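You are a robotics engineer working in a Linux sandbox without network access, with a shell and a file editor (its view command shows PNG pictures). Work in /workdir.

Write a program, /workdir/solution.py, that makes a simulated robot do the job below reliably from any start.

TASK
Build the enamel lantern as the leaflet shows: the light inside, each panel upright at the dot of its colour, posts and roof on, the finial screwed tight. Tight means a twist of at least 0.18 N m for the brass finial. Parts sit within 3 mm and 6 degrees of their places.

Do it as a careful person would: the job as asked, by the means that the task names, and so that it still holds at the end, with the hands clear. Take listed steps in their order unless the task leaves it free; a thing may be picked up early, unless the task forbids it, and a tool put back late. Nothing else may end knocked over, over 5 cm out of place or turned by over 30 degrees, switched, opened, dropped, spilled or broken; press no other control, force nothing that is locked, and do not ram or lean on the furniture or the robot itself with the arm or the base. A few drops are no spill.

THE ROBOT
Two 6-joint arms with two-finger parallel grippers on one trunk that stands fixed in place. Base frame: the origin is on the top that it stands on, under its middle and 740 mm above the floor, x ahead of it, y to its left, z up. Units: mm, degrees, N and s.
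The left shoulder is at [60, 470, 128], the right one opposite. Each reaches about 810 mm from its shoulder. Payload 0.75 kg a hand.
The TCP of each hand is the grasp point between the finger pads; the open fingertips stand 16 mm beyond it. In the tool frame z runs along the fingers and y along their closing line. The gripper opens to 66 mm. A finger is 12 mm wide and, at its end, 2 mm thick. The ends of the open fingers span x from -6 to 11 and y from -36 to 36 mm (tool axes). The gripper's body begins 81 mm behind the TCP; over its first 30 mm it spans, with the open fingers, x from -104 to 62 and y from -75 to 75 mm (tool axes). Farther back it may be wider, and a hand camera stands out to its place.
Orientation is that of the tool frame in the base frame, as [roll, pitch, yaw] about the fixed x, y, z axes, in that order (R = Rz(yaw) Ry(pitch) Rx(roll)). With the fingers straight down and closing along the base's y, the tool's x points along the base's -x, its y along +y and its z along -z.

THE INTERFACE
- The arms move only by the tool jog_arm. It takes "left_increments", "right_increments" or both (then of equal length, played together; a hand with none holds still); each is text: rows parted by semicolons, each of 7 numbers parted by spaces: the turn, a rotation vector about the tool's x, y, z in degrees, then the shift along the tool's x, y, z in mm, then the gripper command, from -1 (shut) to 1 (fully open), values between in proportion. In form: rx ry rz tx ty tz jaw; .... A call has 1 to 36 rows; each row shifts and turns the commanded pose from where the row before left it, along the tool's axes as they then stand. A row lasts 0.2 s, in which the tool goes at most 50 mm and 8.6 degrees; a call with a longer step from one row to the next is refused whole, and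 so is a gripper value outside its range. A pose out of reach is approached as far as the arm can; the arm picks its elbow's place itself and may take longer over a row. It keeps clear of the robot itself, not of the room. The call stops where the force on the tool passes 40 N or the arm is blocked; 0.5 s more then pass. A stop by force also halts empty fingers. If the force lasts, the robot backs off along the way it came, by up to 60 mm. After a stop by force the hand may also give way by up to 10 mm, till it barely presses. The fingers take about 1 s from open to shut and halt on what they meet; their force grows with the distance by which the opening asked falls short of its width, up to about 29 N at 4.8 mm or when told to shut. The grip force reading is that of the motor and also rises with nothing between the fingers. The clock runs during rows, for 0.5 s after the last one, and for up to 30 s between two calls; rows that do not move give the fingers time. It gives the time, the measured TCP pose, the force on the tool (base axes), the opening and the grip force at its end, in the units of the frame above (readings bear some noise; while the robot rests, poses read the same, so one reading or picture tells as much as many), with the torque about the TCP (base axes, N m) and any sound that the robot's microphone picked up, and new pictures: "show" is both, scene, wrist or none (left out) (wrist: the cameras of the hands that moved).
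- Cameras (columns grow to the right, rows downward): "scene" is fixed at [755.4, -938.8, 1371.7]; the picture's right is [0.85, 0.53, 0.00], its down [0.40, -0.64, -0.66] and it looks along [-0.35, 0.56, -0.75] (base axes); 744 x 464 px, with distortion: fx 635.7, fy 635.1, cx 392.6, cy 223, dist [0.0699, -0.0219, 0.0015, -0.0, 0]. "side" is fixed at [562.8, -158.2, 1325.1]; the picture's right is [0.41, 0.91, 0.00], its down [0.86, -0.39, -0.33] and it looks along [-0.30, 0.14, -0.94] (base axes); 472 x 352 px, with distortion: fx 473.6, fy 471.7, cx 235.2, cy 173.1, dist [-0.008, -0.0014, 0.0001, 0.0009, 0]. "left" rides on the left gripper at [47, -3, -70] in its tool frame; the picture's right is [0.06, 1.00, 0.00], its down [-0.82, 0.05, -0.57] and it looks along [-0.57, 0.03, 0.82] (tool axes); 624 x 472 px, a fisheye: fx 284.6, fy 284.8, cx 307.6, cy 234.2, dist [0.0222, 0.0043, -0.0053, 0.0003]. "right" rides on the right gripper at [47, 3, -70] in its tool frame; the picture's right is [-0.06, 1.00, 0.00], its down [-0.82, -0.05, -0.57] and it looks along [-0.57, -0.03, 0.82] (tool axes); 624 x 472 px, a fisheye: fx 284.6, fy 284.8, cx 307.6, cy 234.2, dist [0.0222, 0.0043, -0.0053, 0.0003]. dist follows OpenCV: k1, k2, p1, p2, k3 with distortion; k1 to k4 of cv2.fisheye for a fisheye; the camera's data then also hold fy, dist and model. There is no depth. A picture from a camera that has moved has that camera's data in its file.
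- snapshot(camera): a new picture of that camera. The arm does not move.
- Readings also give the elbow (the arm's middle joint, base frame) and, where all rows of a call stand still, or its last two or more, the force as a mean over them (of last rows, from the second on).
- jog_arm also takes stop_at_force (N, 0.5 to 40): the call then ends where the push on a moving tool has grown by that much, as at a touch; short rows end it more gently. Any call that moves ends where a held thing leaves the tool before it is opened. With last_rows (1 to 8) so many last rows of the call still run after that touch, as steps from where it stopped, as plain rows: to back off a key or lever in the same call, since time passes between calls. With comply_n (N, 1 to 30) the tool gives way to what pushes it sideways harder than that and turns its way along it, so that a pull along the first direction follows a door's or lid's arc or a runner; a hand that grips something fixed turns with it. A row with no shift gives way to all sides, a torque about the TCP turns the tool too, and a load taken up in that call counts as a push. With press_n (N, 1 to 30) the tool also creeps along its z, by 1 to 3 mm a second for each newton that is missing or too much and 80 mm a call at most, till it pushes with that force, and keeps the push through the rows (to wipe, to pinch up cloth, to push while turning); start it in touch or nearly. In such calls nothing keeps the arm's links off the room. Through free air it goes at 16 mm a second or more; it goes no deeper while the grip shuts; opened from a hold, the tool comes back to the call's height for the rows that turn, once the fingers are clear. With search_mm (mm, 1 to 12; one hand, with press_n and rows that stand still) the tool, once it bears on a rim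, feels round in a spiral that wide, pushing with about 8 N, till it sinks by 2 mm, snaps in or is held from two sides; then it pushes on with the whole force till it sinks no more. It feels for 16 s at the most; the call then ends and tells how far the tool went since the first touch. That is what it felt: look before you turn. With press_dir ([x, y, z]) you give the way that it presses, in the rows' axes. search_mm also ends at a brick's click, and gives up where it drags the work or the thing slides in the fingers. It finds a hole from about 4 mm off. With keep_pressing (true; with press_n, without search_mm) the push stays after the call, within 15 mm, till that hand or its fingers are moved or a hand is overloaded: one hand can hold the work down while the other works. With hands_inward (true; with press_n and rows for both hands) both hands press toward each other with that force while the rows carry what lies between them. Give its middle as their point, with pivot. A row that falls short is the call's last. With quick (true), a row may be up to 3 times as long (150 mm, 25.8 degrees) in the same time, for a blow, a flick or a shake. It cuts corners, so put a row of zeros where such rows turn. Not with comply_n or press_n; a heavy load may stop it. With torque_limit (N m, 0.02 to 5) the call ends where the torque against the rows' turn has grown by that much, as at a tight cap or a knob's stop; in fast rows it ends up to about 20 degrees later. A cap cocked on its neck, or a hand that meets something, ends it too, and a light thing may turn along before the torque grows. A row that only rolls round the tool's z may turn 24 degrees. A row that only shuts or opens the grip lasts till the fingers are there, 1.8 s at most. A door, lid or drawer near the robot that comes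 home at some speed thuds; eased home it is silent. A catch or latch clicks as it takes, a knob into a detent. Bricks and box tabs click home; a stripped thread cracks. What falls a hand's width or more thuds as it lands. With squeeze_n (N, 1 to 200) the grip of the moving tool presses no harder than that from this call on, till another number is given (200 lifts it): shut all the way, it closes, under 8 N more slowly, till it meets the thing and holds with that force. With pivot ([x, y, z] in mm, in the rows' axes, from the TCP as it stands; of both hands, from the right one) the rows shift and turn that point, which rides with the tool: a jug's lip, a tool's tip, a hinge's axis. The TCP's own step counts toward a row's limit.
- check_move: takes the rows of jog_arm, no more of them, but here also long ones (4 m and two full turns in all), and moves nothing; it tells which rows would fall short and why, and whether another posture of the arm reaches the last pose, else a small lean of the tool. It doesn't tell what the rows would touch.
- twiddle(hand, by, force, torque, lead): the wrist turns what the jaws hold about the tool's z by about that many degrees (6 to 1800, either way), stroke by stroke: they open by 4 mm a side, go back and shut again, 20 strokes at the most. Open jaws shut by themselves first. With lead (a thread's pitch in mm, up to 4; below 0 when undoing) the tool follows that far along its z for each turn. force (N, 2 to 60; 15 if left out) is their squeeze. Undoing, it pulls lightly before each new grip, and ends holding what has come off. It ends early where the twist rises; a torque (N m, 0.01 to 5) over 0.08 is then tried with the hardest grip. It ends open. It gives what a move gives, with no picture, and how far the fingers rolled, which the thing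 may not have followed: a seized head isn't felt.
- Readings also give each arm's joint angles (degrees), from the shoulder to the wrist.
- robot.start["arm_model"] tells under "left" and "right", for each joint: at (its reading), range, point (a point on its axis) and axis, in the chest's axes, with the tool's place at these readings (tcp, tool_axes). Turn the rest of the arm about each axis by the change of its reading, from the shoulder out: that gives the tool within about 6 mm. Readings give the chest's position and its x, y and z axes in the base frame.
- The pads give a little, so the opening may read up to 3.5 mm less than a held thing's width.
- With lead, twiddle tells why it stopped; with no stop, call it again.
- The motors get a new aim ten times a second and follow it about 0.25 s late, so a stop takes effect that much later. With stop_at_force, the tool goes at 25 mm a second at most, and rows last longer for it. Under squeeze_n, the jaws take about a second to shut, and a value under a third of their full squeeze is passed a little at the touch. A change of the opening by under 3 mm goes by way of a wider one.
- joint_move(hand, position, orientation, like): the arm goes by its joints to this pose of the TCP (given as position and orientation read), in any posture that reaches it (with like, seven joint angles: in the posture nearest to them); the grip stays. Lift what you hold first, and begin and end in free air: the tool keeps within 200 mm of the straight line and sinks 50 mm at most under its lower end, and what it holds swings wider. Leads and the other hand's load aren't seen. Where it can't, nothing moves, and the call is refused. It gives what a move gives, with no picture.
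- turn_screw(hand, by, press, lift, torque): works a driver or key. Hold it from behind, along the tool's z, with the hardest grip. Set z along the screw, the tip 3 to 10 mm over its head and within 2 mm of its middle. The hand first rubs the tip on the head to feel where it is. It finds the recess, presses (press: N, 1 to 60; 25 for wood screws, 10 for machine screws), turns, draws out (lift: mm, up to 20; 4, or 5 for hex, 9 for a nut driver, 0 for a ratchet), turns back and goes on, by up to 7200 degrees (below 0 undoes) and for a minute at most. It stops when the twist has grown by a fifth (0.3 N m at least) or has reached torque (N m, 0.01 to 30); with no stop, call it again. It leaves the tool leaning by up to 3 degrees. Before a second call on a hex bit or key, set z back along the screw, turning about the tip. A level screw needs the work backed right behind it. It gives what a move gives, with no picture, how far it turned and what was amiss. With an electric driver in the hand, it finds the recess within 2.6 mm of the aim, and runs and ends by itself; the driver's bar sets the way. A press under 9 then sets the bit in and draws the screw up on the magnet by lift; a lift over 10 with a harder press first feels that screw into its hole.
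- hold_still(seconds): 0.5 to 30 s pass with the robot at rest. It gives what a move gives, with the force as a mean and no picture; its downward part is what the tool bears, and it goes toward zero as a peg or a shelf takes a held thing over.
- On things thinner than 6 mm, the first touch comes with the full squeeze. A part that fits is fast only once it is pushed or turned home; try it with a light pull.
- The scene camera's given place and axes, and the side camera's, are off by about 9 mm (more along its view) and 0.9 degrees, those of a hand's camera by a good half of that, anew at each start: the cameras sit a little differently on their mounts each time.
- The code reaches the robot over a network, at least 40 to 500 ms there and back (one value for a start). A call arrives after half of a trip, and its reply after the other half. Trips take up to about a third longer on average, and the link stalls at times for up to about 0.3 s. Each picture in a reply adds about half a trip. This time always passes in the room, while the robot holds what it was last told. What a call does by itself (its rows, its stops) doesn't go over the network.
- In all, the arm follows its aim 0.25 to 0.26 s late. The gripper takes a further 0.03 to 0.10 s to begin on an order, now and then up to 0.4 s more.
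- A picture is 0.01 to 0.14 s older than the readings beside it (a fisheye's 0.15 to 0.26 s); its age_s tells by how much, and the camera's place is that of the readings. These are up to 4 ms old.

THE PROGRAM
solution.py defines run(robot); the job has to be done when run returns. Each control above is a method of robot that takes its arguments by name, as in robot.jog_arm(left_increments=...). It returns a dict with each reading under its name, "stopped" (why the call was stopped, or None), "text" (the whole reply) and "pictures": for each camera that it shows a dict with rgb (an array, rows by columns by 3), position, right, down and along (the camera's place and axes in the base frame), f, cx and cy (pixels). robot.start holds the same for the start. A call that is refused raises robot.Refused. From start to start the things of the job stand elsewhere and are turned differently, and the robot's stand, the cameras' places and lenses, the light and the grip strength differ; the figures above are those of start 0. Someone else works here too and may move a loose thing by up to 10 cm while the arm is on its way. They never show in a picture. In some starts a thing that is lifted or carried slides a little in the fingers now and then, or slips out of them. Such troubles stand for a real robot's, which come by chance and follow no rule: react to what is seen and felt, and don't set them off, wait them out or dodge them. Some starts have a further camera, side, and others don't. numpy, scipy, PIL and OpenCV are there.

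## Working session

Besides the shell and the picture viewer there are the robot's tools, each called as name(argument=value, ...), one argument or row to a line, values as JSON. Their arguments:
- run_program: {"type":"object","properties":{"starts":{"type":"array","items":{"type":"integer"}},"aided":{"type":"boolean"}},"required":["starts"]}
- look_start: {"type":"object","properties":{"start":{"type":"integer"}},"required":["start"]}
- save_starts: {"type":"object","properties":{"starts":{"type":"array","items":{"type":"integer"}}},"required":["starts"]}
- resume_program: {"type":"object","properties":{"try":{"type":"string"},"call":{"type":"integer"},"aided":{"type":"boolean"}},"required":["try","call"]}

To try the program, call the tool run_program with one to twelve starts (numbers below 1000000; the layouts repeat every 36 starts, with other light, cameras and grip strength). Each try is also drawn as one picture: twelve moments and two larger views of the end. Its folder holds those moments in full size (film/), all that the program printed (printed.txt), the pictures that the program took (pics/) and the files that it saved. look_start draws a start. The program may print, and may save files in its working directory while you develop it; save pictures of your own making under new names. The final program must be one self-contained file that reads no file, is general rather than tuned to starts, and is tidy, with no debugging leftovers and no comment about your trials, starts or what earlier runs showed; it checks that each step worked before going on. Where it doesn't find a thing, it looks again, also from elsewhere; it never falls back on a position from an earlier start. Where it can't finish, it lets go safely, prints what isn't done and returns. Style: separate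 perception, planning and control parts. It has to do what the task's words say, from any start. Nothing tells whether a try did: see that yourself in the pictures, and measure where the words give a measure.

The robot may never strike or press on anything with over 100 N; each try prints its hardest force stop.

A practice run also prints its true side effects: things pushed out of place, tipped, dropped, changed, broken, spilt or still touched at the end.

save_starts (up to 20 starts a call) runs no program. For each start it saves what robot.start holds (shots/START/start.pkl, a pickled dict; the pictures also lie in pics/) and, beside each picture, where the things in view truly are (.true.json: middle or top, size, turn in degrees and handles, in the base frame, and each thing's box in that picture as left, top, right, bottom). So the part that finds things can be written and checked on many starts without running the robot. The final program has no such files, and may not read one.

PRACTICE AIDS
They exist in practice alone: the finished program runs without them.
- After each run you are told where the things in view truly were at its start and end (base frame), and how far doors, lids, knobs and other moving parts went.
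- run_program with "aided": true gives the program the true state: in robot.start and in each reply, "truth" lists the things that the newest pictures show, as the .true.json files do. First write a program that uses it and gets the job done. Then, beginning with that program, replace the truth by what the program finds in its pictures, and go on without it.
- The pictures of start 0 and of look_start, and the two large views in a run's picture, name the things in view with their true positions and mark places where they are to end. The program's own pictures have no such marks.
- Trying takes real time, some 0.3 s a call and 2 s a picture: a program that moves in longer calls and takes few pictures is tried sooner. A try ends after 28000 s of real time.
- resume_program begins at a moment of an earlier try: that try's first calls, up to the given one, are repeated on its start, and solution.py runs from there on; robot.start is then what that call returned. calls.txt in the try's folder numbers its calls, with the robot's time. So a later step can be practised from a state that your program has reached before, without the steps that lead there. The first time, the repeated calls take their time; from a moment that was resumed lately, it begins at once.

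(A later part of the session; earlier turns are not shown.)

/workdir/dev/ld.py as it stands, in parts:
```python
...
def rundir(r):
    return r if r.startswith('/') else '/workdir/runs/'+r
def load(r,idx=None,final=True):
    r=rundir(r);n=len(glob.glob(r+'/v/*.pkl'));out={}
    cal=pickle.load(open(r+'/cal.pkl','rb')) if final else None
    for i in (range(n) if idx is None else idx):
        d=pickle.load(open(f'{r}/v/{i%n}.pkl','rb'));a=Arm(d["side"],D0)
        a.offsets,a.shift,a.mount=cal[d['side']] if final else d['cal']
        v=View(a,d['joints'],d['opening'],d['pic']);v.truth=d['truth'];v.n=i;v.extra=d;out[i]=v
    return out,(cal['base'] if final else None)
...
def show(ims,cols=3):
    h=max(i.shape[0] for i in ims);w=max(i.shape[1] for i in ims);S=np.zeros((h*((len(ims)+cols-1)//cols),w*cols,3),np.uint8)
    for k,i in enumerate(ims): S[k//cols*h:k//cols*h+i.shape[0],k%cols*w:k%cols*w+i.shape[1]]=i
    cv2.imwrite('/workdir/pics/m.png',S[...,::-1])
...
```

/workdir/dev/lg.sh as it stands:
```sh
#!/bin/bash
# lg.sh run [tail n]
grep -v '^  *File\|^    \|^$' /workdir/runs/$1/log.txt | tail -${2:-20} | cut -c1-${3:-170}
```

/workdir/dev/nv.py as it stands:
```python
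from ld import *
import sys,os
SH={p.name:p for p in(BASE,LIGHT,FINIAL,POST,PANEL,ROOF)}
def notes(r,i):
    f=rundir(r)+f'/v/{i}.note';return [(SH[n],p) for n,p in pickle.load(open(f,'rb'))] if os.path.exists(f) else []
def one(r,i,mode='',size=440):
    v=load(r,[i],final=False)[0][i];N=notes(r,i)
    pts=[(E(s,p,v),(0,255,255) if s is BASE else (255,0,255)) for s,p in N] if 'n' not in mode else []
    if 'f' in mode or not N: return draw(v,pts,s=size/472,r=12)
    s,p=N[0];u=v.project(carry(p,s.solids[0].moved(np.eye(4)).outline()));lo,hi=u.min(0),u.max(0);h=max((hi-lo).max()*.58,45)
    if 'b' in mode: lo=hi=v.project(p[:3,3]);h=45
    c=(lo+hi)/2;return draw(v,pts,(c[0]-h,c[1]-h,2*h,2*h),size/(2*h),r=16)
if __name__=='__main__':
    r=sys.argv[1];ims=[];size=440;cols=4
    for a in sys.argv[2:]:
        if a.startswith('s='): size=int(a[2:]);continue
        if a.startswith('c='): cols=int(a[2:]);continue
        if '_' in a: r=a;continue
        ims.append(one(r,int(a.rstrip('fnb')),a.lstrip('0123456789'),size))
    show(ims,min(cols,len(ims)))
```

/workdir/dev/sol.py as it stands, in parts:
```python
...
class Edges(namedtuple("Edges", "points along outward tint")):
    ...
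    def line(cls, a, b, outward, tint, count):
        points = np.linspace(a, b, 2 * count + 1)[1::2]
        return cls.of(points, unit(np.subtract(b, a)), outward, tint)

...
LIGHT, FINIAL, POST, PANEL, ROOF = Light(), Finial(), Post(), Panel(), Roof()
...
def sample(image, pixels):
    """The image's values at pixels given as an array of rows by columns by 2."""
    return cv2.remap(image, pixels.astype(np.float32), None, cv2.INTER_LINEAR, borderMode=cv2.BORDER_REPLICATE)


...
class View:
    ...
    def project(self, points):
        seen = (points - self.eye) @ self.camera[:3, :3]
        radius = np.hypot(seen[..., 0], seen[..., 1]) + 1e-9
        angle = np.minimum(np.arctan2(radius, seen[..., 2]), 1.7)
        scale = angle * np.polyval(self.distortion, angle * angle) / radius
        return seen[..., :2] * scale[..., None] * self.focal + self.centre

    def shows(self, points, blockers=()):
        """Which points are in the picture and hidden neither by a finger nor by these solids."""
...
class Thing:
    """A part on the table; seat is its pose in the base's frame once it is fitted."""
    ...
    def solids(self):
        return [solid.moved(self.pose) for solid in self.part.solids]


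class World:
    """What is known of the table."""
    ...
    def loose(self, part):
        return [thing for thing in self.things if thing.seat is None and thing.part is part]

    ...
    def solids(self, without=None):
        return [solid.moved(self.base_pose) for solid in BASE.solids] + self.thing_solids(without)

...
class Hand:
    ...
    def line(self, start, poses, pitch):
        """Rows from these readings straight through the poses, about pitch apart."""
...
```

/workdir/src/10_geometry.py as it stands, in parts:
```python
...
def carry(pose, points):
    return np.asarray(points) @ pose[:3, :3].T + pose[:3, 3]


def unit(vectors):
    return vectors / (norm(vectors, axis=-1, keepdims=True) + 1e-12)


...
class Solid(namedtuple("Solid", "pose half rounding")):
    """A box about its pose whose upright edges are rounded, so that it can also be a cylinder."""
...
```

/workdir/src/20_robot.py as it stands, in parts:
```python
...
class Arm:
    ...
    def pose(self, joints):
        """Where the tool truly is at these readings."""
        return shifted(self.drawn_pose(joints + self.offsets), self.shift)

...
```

```bash
cd /workdir; for s in 4 0 6; do echo == $s; dev/lg.sh 013_start$s 12; done
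```

```text
== 4
[95 t416 v69]   held 45.1 0.79 97.28 [ -6.04   0.08 122.95] [-0.06 -0.61 -0.07  1.04 -0.08  0.36]
[95 t416 v69]   base 0.76 167.23 [ 0.03 -0.07  0.1  -0.12 -0.09  0.29]
[95 t416 v69]    seen [ 0.2   0.77  0.   -0.34  1.05  0.56]
[97 t421 v70]   base 0.8 209.2 [-0.54  0.01  0.03 -0.02 -0.5   0.44]
[97 t421 v70]   RELEASED 0.41 46.43 [ 1.07 -1.59  0.56 -5.87  0.99 22.08]
[97 t421 v70] MARK
[97 t421 v70] plans [2.04]
[99 t429 v71] pick yellow panel 0.94 82.02 [ 0.02 -0.33 -0.58  0.7   0.19  0.08]
[100 t434 v71]   at grasp [ 0.25 -0.23  0.72 -0.92 -0.12  0.01]
[102 t438 v71] STOPPED stopped in row 9 (right hand): the held thing left the tool; the commanded pose is now the measured one
[102 t438 v71] TROUBLE the right arm stopped: stopped in row 9 (right hand): the held thing left the tool; the commanded pose is now the measured one
[102 t438 v71] END real 581 cpu 23
== 0
[53 t226 v42]    tried [-0.14  0.05  0.42 -0.48  3.04  2.59] [1.4, 1.0, 2.5]
[53 t226 v42]   held 44.7 0.41 51.17 [-92.23  -0.28  43.69] [ 0.61 -2.74 -0.35  4.57  1.09  5.71]
[53 t226 v42]   base 0.73 127.34 [-0.35 -0.18  0.   -0.05 -0.07  0.1 ]
[53 t226 v42]    seen [-0.58  2.43  0.07 -5.13  1.8   8.54]
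[54 t232 v43]    rehearsed [-0.03 -0.02  0.46 -0.    4.02 14.77]
[54 t232 v43]   held 44.7 0.43 49.64 [-96.12   1.71  38.18] [ 0.62 -4.24  0.01  6.5   2.06 -1.7 ]
[54 t232 v43]   base 0.7 130.76 [ 0.18  0.15  0.07 -0.1   0.18  0.13]
[54 t232 v43]    seen [-0.82  4.4   0.4  -6.57  1.83 12.76]
[55 t240 v44]    tried [ 0.15  0.06 -0.05 -0.28 -1.09  3.83] [0.4, 1.2, 2.4]
[55 t240 v44]   held 44.7 0.31 36.0 [-90.94  -0.75  61.49] [ -1.03  15.16   0.24 -23.8   -2.73  -1.57]
[55 t240 v44] TROUBLE the yellow panel does not lie in the hand as it should
[55 t240 v44] END real 348 cpu 17
== 6
[106 t415 v76]   base 0.7 156.65 [ 0.    0.03 -0.    0.01 -0.08  0.19]
[106 t415 v76]    seen [-0.1  -0.58  0.34 -0.26 -0.61 -1.03]
[108 t420 v77]   base 0.66 181.99 [-0.3   0.48  0.01 -0.43 -0.23  0.7 ]
[108 t420 v77]   RELEASED 0.69 96.93 [ 0.1   3.7   0.15 -0.2   0.45 -9.17]
[109 t424 v77] MARK
[109 t424 v77] plans [3.08 3.33 3.1  3.27 3.12 3.31]
[111 t433 v78] pick post 0.93 73.44 [ 0.14 -0.15 -0.    0.43  1.83 -2.03]
[112 t438 v78]   at grasp [ 0.01 -0.17 -0.22 -0.24  0.38 -0.26]
[114 t442 v79]   held 14.5 0.83 56.23 [-57.57  -0.86  87.  ] [-0.51 -0.09 -0.01 -0.11 -0.86 -0.84]
[114 t442 v79]  insert post 1.71 4 [55.63 39.04 58.55 39.27 85.16 83.21] 40.05
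[114 t442 v79] TROUBLE there is no free way for the left arm
[114 t442 v79] END real 628 cpu 19
```

View /workdir/runs/013_start4/film.png

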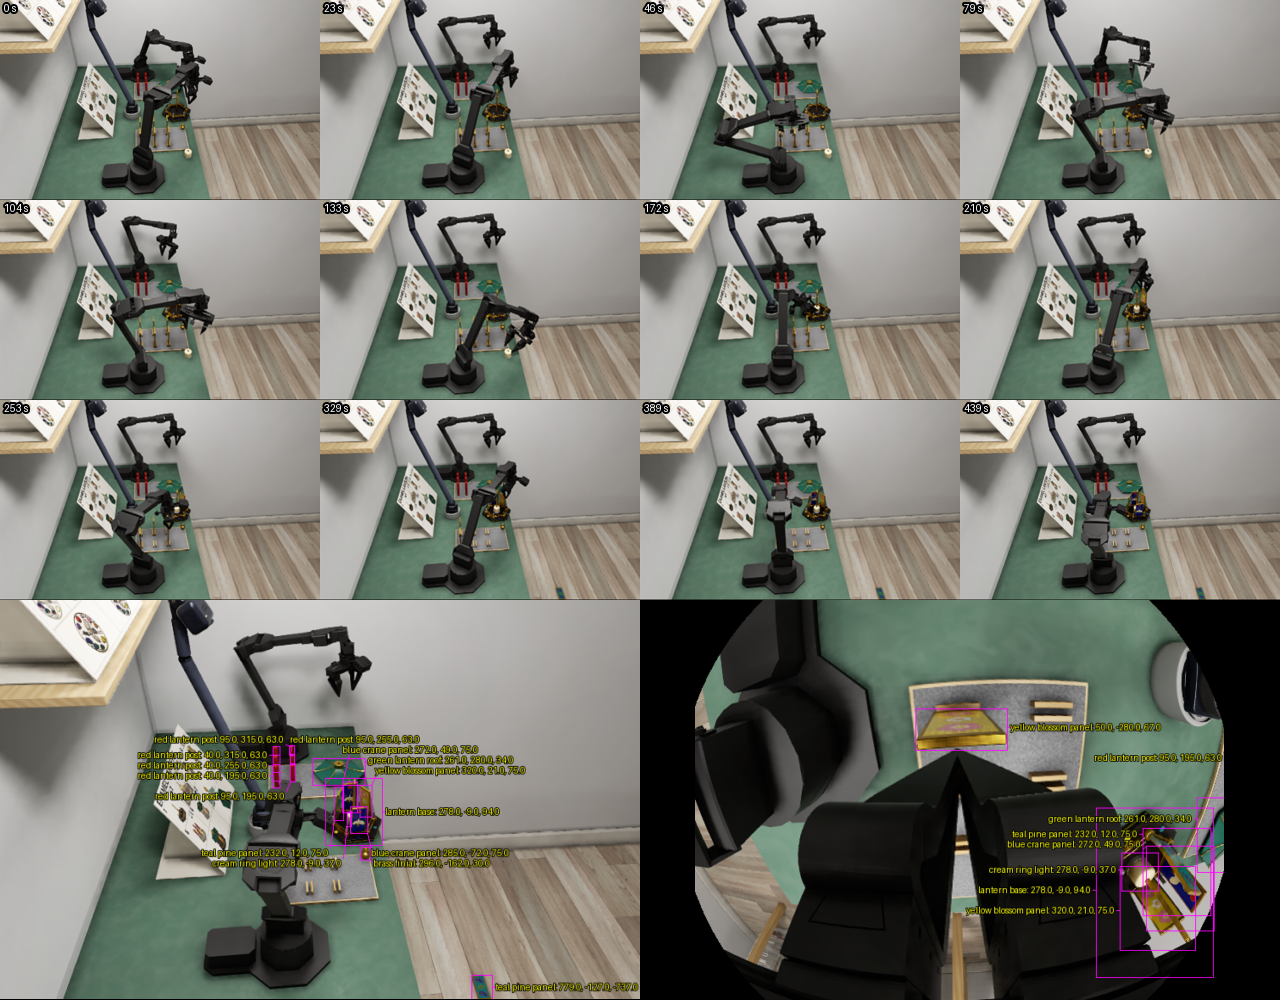

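```bash
cd /workdir; grep -v '^   \|  base\|MARK' runs/013_start4/log.txt | cut -c1-140 | sed -n '22,85p'; tail -2 runs/013_start4/replies.txt | sed 's/left_[^|]*| //g' | cut -c1-800
```

```text
[44 t190 v36] pick yellow panel 0.96 86.98 [ 0.08  0.94  1.37 -1.9  -0.03 -0.46]
[45 t195 v36]   at grasp [ 0.03  0.17 -0.01  0.25 -0.14 -0.31]
[47 t200 v37]   held 44.9 0.81 107.09 [-10.78   0.12 116.21] [ 0.19 -0.18  0.08  0.4   0.12 -0.29]
[47 t200 v37]  insert yellow panel 0.99 4 [  64.83   37.4    52.15   -5.91   81.72 -149.19] 8.25
[48 t209 v38]   held 44.9 0.69 84.99 [-10.09   0.14 108.59] [-0.02 -0.21  0.11  0.41  0.05  7.63]
[48 t209 v38]    seen [-0.54  1.71 -0.15  0.38  0.68 36.16]
[49 t216 v39]    rehearsed [ 0.32  0.17  0.16 -0.88  0.87 16.66]
[49 t216 v39]   held 44.9 0.65 87.78 [-10.07   0.16 109.09] [ 0.05  0.05  0.16 -0.09  0.01 -0.49]
[49 t216 v39]    seen [ 0.23  0.15  0.35 -0.77  1.25 15.88]
[50 t224 v40]    tried [ 0.37 -0.55 -0.05 -0.14  1.09  5.26] [4.5, 9.2, 2.6]
[50 t224 v40]   held 44.9 0.62 82.51 [-10.18   0.09 109.39] [-0.06 -0.03 -0.18  0.06 -0.07 -0.31]
[50 t224 v40]    seen [ 0.43 -0.45 -0.28 -0.2   1.04  5.16]
[51 t227 v41]    home [ 0.23 -0.85  0.06 -0.04  1.19  5.23] [2.4, 5.4, 4.4]
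[51 t227 v41]   held 44.9 0.57 74.74 [ -8.91   0.13 102.42] [-0.01  0.19 -0.3  -0.24  0.06  7.09]
[51 t227 v41]    seen [ 0.24 -1.   -0.25  0.27  1.   12.19]
[53 t232 v42]   RELEASED 0.52 37.17 [ 2.83  0.37  4.63 -1.76  3.34  0.49]
[53 t232 v42] plans [3.43 3.5 ]
[55 t243 v43] pick blue panel 0.69 91.99 [ 0.58  1.81  1.   -2.98  0.73 -1.09]
[56 t248 v43]   at grasp [-0.19 -0.4   0.1  -0.9  -0.41  0.2 ]
[58 t253 v44]   held 45.1 0.87 120.62 [ 20.91  -2.1  115.12] [-1.07 -1.58 -0.33  3.1  -2.1   0.27]
[58 t253 v44]  insert blue panel 2.72 4 [ 67.46  39.71  48.16   2.84  83.48 -27.2 ] 8.78
[59 t259 v45]   held 45.1 0.77 100.2 [ 22.72  -1.61 114.83] [ 0.3   0.88  0.25 -1.84  0.48  0.02]
[59 t259 v45]    seen [ 0.61  2.3  -0.27 -6.38 -5.9  33.06]
[60 t265 v46]    rehearsed [-0.12 -0.5   0.3   4.56  2.79 14.08]
[60 t265 v46]   held 45.1 0.87 105.7 [ 21.47  -1.91 114.77] [-0.19 -0.74 -0.09  1.22 -0.3   0.27]
[60 t265 v46]    seen [-0.41 -1.48  0.02  5.73  2.76 14.04]
[61 t272 v47]    tried [ 0.04  0.08  0.22 -0.39  0.07  2.61] [5.2, 13.9, 1.3]
[61 t272 v47]   held 45.1 0.82 108.44 [ 22.56  -1.78 114.72] [ 0.08  0.6  -0.09 -1.09  0.13 -0.12]
[61 t272 v47]    seen [ 0.3   0.64  0.23 -1.21  0.23  2.29]
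[62 t275 v48]    home [ 0.09  0.04  0.21 -0.47  1.17 -1.81] [5.3, 12.4, 1.4]
[62 t275 v48]   held 45.1 0.86 110.34 [ 21.97  -1.63 114.8 ] [ 0.08 -0.31 -0.04  0.6   0.16  0.02]
[62 t275 v48]    seen [ 0.17 -0.27  0.16  0.13  1.33 -1.79]
[64 t280 v49]   RELEASED 0.86 112.72 [-0.23  0.56  0.03 -0.13  0.74 -1.63]
[64 t280 v49] plans [1.81 1.85]
[66 t289 v50] pick teal panel 0.6 74.7 [-0.02  2.99 -0.18 -5.89  0.08  1.03]
[67 t294 v50]   at grasp [-0.13 -0.11  0.09  0.23 -0.71 -1.01]
[69 t300 v51]   held 45.1 0.56 66.82 [ -8.5   -0.21 118.47] [-0.    1.53  0.   -2.05 -0.21 -2.34]
[69 t300 v51]  insert teal panel 1.4 4 [56.71 34.25 57.23  4.11 88.26 82.24] 6.36
[70 t305 v52]   held 45.1 0.57 75.43 [ -6.38  -0.56 118.74] [-0.17  1.14  0.22 -2.14 -0.35 -0.04]
[70 t305 v52]    seen [-1.14  1.16 -0.01  1.79  0.02 35.87]
[71 t311 v53]    rehearsed [ 0.38  0.11  0.17 -4.42  0.97 12.86]
[71 t311 v53]   held 45.1 0.67 84.3 [ -5.31  -0.63 118.83] [-0.04  0.55 -0.01 -1.08 -0.07  0.01]
[71 t311 v53]    seen [ 0.25  0.79  0.13 -5.34  0.99 12.76]
[72 t319 v54]    tried [-0.08  0.01  0.07  0.24 -0.1   0.51] [6.0, 10.6, 0.3]
[72 t319 v54]   held 45.1 0.58 75.01 [ -1.68  -0.33 119.02] [ 0.16  1.83  0.01 -3.63  0.32  0.1 ]
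[72 t319 v54]    seen [-0.07  1.64  0.04 -3.56  0.14  0.41]
[73 t323 v55]    home [-0.06 -0.27  0.2   2.11 -0.43 -2.76] [7.5, 9.6, 0.3]
[73 t323 v55]   held 45.1 0.59 72.28 [  1.21  -0.89 119.28] [-0.29  1.52 -0.09 -2.9  -0.55 -0.11]
[73 t323 v55]    seen [-0.51  1.31  0.06 -0.94 -0.89 -2.74]
[75 t328 v56]   RELEASED 0.5 40.58 [ 3.11 -0.99  1.03 -2.07  3.39 -2.64]
[75 t328 v56] plans [1.84]
[77 t337 v57] pick teal panel 0.93 64.12 [-0.06  0.75  0.07 -0.94 -0.2  -0.4 ]
[78 t342 v57]   at grasp [ 0.03  0.02  0.2   0.26  1.01 -0.04]
[80 t347 v58]   held 44.9 0.68 77.13 [ -9.54  -0.07 116.25] [ 0.08  0.58  0.14 -1.2  -0.07 -0.41]
[80 t347 v58]  insert teal panel 1.29 4 [ 75.84  33.37  59.12  -9.21  86.88 -78.1 ] 7.44
[81 t353 v59]   held 44.9 0.84 93.17 [-10.48  -0.98 116.29] [-0.55 -0.47 -0.15  0.93 -0.91 -0.16]
[81 t353 v59]    seen [ 0.23 -0.19 -0.38 -1.55 -0.34 34.12]
[82 t359 v60]    rehearsed [-0.27 -0.57 -0.19  2.77 -1.04 14.45]
[82 t359 v60]   held 44.9 0.85 95.63 [-10.22  -1.14 116.4 ] [-0.08  0.16  0.04 -0.27 -0.16 -0.07]
[82 t359 v60]    seen [-0.14 -0.14 -0.11  2.45 -0.66 13.7 ]
[83 t367 v61]    tried [-0.14  0.15  0.19 -0.06  0.15  1.61] [4.0, 11.4, 0.4]
[83 t367 v61]   held 44.9 0.8 94.17 [-10.18  -1.06 116.21] [ 0.02 -0.03 -0.02 -0.02  0.07  0.2 ]
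[83 t367 v61]    seen [-0.1   0.15  0.19  0.13  0.07  1.54]
[84 t369 v62]    home [-0.1   0.16  0.15  0.06  0.86 -2.05] [2.8, 11.8, -0.3]
101 jog_arm {} t: 435.7 | right_position: [56.2, -273.6, 124.6] | right_orientation: [179.1, -5.7, 179.0] | right_force: [1.7, 4.2, 4.3] | right_mean force: [0.96, 3.03, 4.07] | right_ft_torque: [-0.18, 0.02, -0.05] | right_opening: 45.2 | right_grasp_force: 32.8 | right_joint angles: [85.3, -28.4, 0.0, 137.2, 6.1, 70.8, 84.3] | right_elbow: [51.8, -559.9, 419.6] | right joints allow a turn about the tool's z of: [90.0, -250.0] | chest position: [-0.1, 0.2, 128.0] | chest axes: [[1.0, 0.0, 0.0], [0.0, 1.0, 0.0], [0.0, 0.0, 1.0]]
102 jog_arm {'show': 'wrist'} t: 438.3 | right_position: [58.3, -276.1, 159.0] | right_orientation: [178.4, -5.2, 179.0] | right_force: [0.7, -0.4, 0.2] | right_mean force: [1.2, -0.3, -3.14] | right_ft_torque: [0.1, 0.03, 0.0] | right_opening: 0.0 | right_grasp_force: 22.9 | right_joint angles: [85.1, -31.4, 0.0, 132.5, 5.5, 77.8, 85.0] | right_elbow: [53.3, -578.0, 414.5] | right joints allow a turn about the tool's z of: [90.0, -260.0] | chest position: [-0.1, 0.2, 128.0] | chest axes: [[1.0, 0.0, 0.0], [0.0, 1.0, 0.0], [0.0, 0.0, 1.0]] | stopped in row 9 (right hand): the held thing left the tool; the commanded pose is now the measured one
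```

```bash
cd /workdir/dev; python3 nv.py 013_start4 37 38 41 42 51 54 55 56f s=380 c=4
```

```text
(no output)
```

View /workdir/pics/m.png

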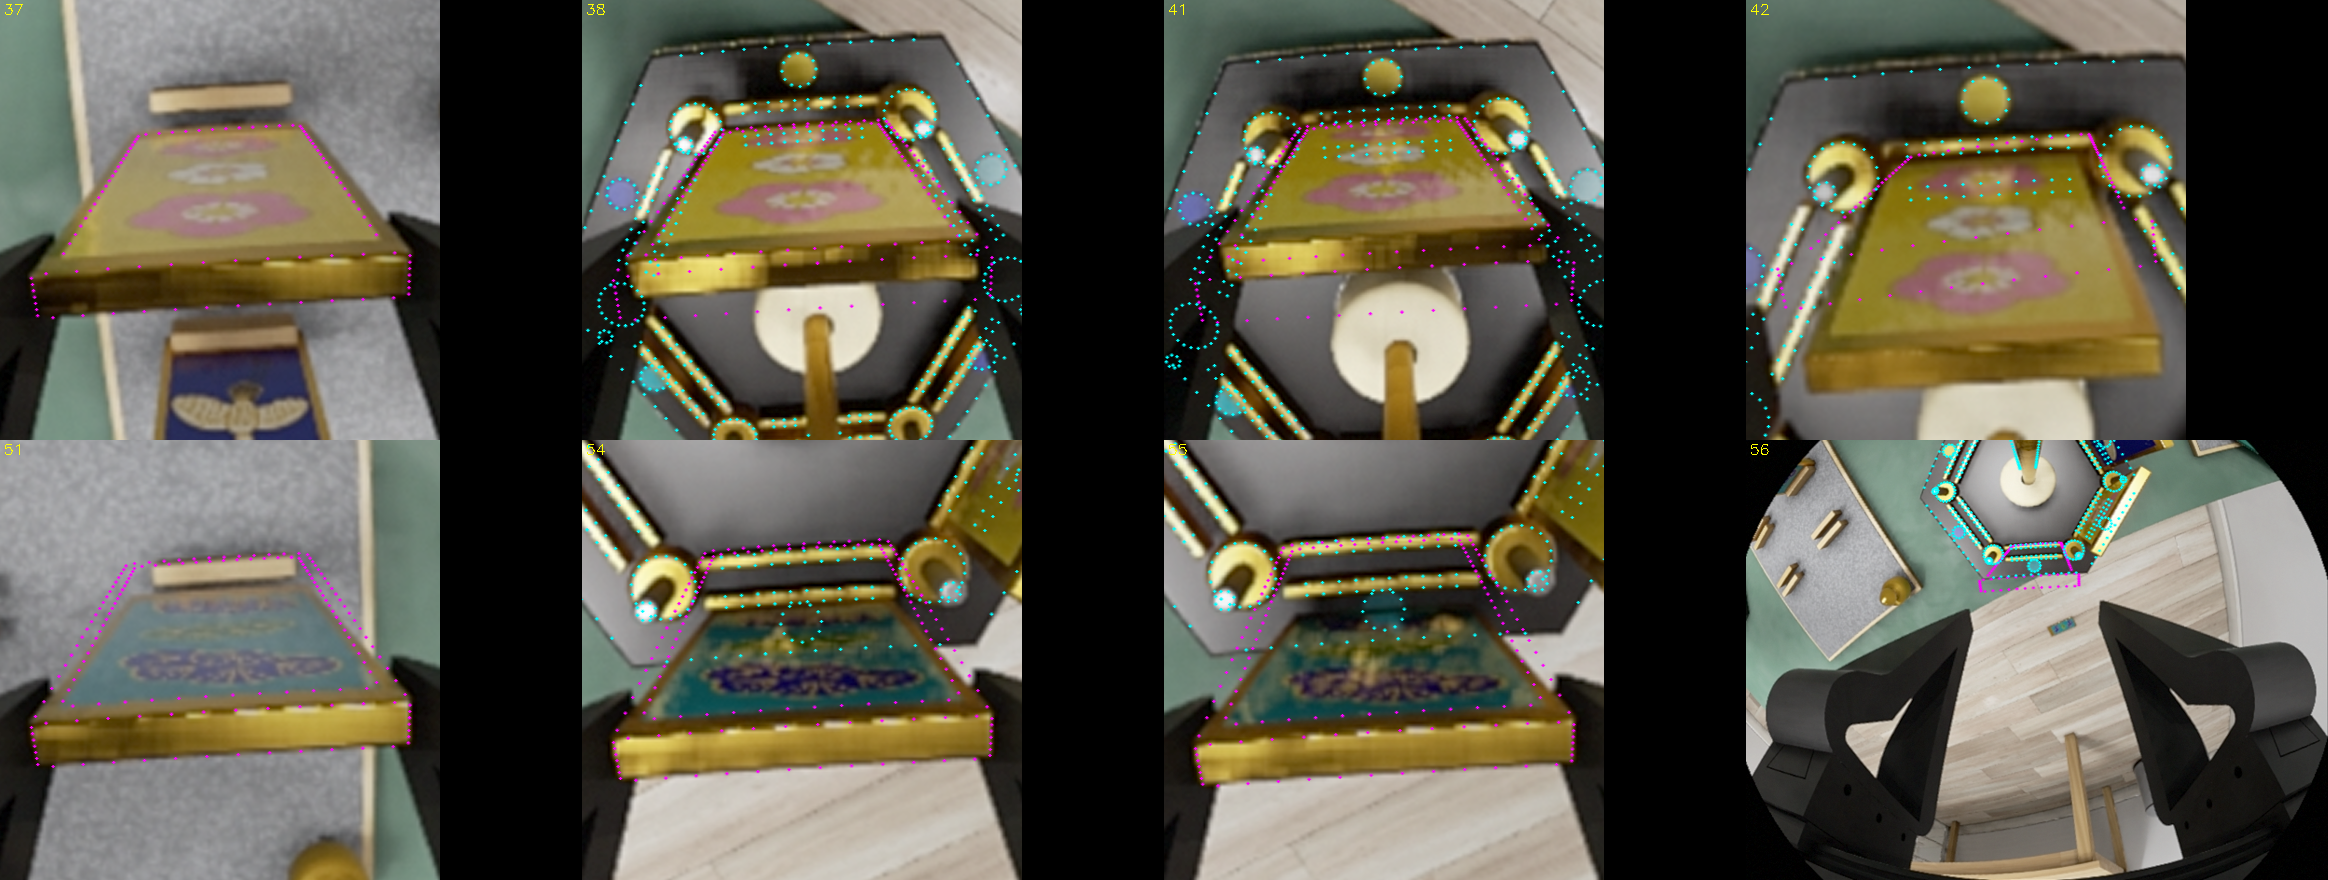

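```bash
cd /workdir/dev; cat > t33.py <<'EOF'
from ld import *
import sys
def state(r,last=False):
    fs=sorted(glob.glob(rundir(r)+'/m/*.pkl'),key=lambda f:int(f.split('/')[-1][:-4]))
    st=pickle.load(open(fs[-1 if last else 0],'rb'));P={p.name:p for p in (LIGHT,FINIAL,POST,PANEL,ROOF)}
    w=World();w.base_pose,w.dots,w.clutter=st['base'],st['dots'],[Solid(*s) for s in st['clutter']]
    w.things=[Thing(**dict(t,part=P[t['part']])) for t in st['things']];return w
if __name__=='__main__':
    r=sys.argv[1];w=state(r);V,_=load(r,range(8,14));V=[v for v in V.values() if v.arm.side=='right'];print([v.n for v in V])
    ims=[]
    for t in w.loose(PANEL):
        for face in (1,-1):
            G=np.stack(np.meshgrid([3.15*face],np.arange(-26,26.1,1.)*face,np.arange(117,-3.1,-1.),indexing='ij'),-1)[0].transpose(1,0,2)
            P=carry(t.pose,G.reshape(-1,3));tot=0;W=1e-6
            for v in V:
                f=np.maximum(unit(v.eye-P)@(face*t.pose[:3,0]),0)**2*v.shows(P,w.solids(t))
                tot=tot+f[:,None]*sample(v.rgb,v.project(P)[None])[0];W=W+f
            ims.append(cv2.resize((tot/W[:,None]).reshape(*G.shape[:2],3).astype(np.uint8),None,fx=2,fy=2))
    show(ims,12)
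EOF
python3 t33.py 013_start4
```

```text
[8, 9, 10, 11, 12, 13]
```

View /workdir/pics/m.png

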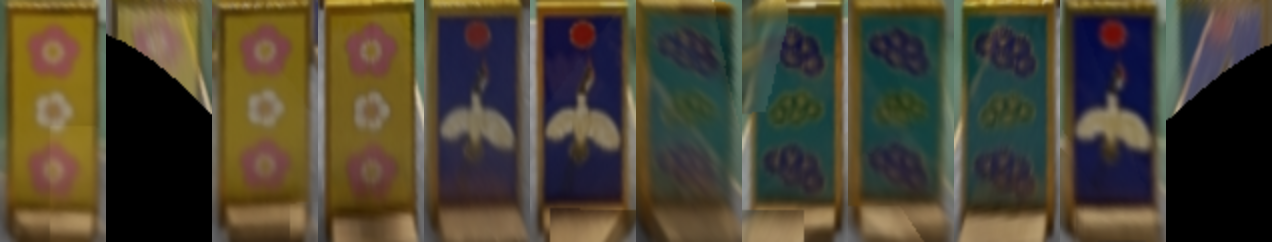

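```bash
cd /workdir/dev; grep -v '  base\|MARK' ../runs/013_start0/log.txt | cut -c1-140 | sed -n '18,50p' | grep -v seen; python3 nv.py 013_start0 38 39 40f 42 44 013_start6 78 79 77f s=330 c=4
```

```text
[30 t113 v28] inspect light [ 327.69 -329.87   24.31] [ 0.24 -0.2   0.95]
[30 t113 v28] plans [1.49]
[32 t122 v29] pick light 0.97 86.61 [-0.99 -0.33  0.    0.32 -0.95  0.88]
[33 t127 v29]   at grasp [-0.33  0.15 -0.03 -1.3   0.79  0.29]
[35 t132 v30]   held 38.4 0.72 71.43 [-12.84   0.05  27.28] [-0.33 -0.42 -0.01  0.27 -0.19 -0.26]
[35 t132 v30]  insert light 1.34 4 [ 88.41  35.42  88.72 -63.52  64.93 -64.45] 50.77
[36 t140 v31]   held 38.4 0.86 82.2 [-13.11  -0.03  27.11] [-0.22 -0.04  0.    0.15 -0.27 -0.1 ]
[37 t146 v32]    rehearsed [ -0.18  -0.08   0.13  -0.09   0.23 170.18]
[37 t146 v32]   held 38.4 0.83 84.26 [-13.05  -0.04  27.06] [ 0.04  0.05  0.   -0.01  0.    0.08]
[38 t153 v33]    tried [ -0.09   0.1   -0.04   0.77  -0.04 160.74] [-0.4, 2.1, 2.6]
[38 t153 v33]   held 38.4 0.83 83.11 [-12.98  -0.04  27.  ] [ 0.03  0.04 -0.01 -0.   -0.01  0.09]
[40 t162 v34]    home [ 0.1  -0.34  0.32  1.37  0.28  0.91] [-3.8, 0.5, 6.4]
[40 t162 v34]   held 38.4 0.62 57.48 [-12.88   0.03  27.54] [ 0.35  0.23 -0.01 -0.29  0.39 -0.27]
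[42 t167 v35]   RELEASED 0.69 61.62 [ 0.23 -0.13  0.13  0.52  0.53  0.59]
[42 t167 v35] plans [2.28 2.23]
[44 t177 v36] pick yellow panel 0.9 76.57 [ 0.01  0.88  1.29 -1.5  -0.74 -1.44]
[45 t182 v36]   at grasp [ 0.16 -0.24  0.08  0.6  -0.54 -0.62]
[47 t186 v37]   held 44.7 0.93 75.53 [-23.68   1.02 112.13] [ 0.61 -0.18 -0.18 -0.05  1.02  0.98]
[47 t186 v37]  insert yellow panel 1.07 4 [ 69.21  34.47  59.13   2.79  73.87 153.53] 15.21
[48 t193 v38]   held 44.7 0.59 78.83 [-88.5   -0.16  68.05] [ -0.34 -39.91   0.19  74.11  -0.67  25.55]
[50 t203 v39]    rehearsed [-0.05  0.71  0.13 -1.08  0.75 10.31]
[50 t203 v39]   held 44.7 0.46 57.72 [-89.65   0.15  64.14] [-0.02 -1.94 -0.43  3.87  0.34  1.3 ]
[51 t211 v40]    tried [-0.5  -1.25  0.07  3.9  -0.73 11.57] [-0.9, -4.6, 9.4]
[51 t211 v40]   held 44.7 0.45 55.5 [-93.61  -1.85  55.94] [-0.89 -4.39  0.3   9.05 -1.9   1.13]
[52 t218 v41]    rehearsed [-0.03 -0.14 -0.29 -0.21 -1.54 14.18]
[52 t218 v41]   held 44.7 0.42 52.85 [-95.65  -1.4   50.15] [ 0.23 -5.22  0.    6.06  0.47  0.99]
```

View /workdir/pics/m.png

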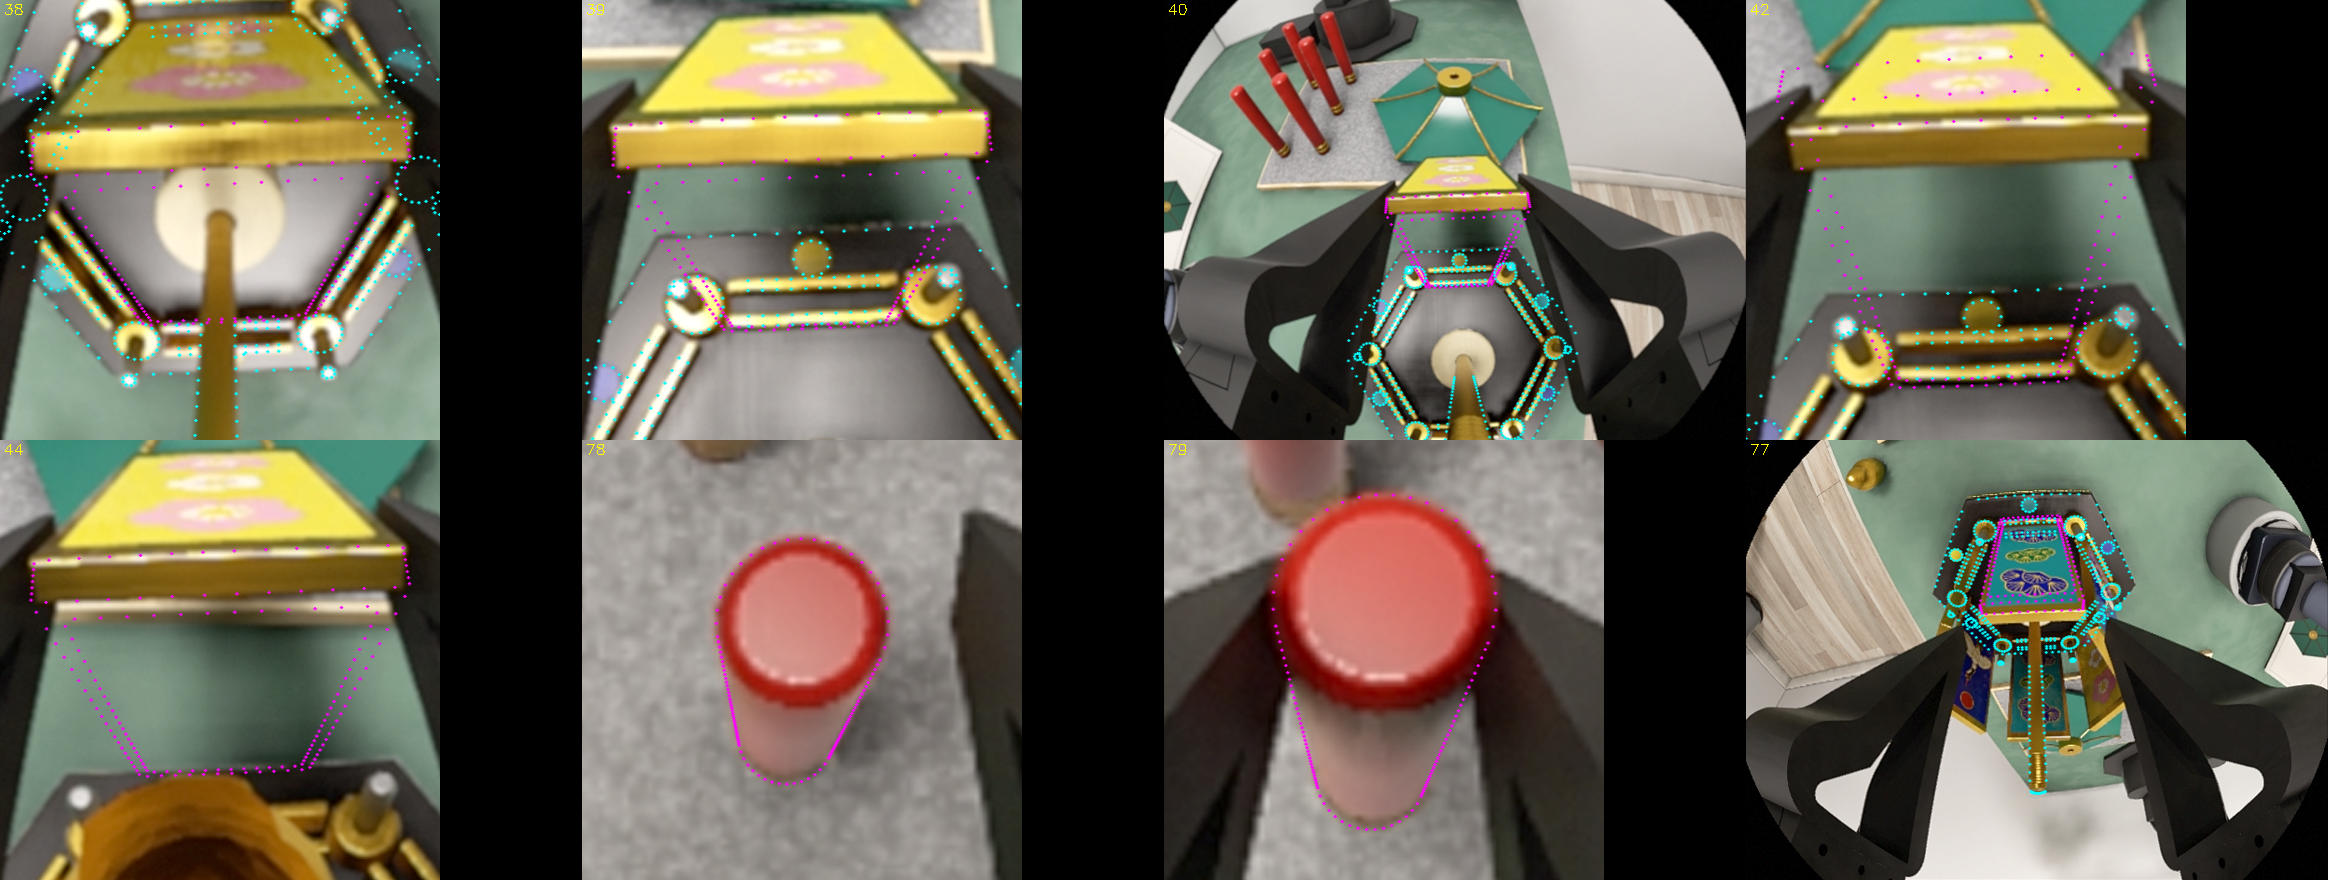

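```bash
cd /workdir/dev; cat > t34.py <<'EOF'
from ld import *
from t33 import state
acc={}
ys=np.arange(-26,26.1,.5);zs=np.arange(117,-3.1,-.5)
for r in ('013_start4','013_start6','013_start0'):
    w=state(r);V,_=load(r);V=[v for v in V.values() if v.arm.side=='right' and 2<=v.n<=36]
    for t in w.loose(PANEL):
        # true pose: upright, z=10, on the known grid
        p=t.pose.copy();print(t,p[:3,3]);
        for face in (1,-1):
            G=np.stack(np.meshgrid([3.15*face],ys*face,zs,indexing='ij'),-1)[0].transpose(1,0,2)
            P=carry(p,G.reshape(-1,3))
            for v in V:
                if not 8<=v.n<=13: continue
                f=np.maximum(unit(v.eye-P)@(face*p[:3,0]),0)**4*v.shows(P,w.solids(t))*(300/norm(v.eye-P,axis=1))**4
                a=acc.setdefault(t.colour,[0,1e-9]);a[0]=a[0]+f[:,None]*sample(v.rgb,v.project(P)[None])[0];a[1]=a[1]+f
ims=[]
for c,(a,W) in acc.items():
    T=(a/W[:,None]).reshape(len(zs),len(ys),3);np.save(f'tex_{c}.npy',T)
    im=cv2.resize(np.clip(T*1.4,0,255).astype(np.uint8),None,fx=3,fy=3)
    for z in range(0,115,10): cv2.line(im,(0,int((117-z)*6)),(14,int((117-z)*6)),(255,255,255));cv2.putText(im,str(z),(15,int((117-z)*6)+4),0,.35,(255,255,255))
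    for y in range(-20,21,10): cv2.line(im,(int((y+26)*6),0),(int((y+26)*6),12),(255,255,255))
    ims.append(im)
    f=lambda y,z:T[int((117-z)*2),int((y+26)*2)].round()
    print(c,'base',f(-16,50),f(16,75),'frame',f(21.5,60),f(-21.5,60),f(0,111),'m',f(6,92),f(0,99),f(6,62),f(8,52),f(6,32))
show(ims,3)
EOF
python3 t34.py | tail -9
```

```text
yellow panel [  51.7  -275.38    8.76]
yellow panel [ 127.13 -275.21    8.93]
blue panel [ 201.03 -274.81    8.79]
teal panel [ 200.17 -184.11    8.57]
teal panel [ 126.62 -184.77    8.74]
blue panel [  49.26 -185.23   10.5 ]
yellow base [146. 116.  25.] [142. 114.  23.] frame [106.  88.  40.] [100.  75.  19.] [103.  72.   7.] m [144.  90.  79.] [142.  81.  75.] [161. 144. 117.] [144. 115.  32.] [135.  86.  77.]
blue base [131. 118. 100.] [18. 21. 67.] frame [95. 87. 67.] [104.  80.  46.] [96. 68. 29.] m [24. 20. 61.] [112.  20.  12.] [84. 76. 80.] [151. 134.  98.] [22. 23. 61.]
teal base [26. 65. 64.] [25. 64. 62.] frame [99. 89. 51.] [112.  95.  50.] [70. 63. 27.] m [55. 46. 55.] [43. 35. 48.] [43. 58. 27.] [25. 66. 64.] [43. 37. 49.]
```

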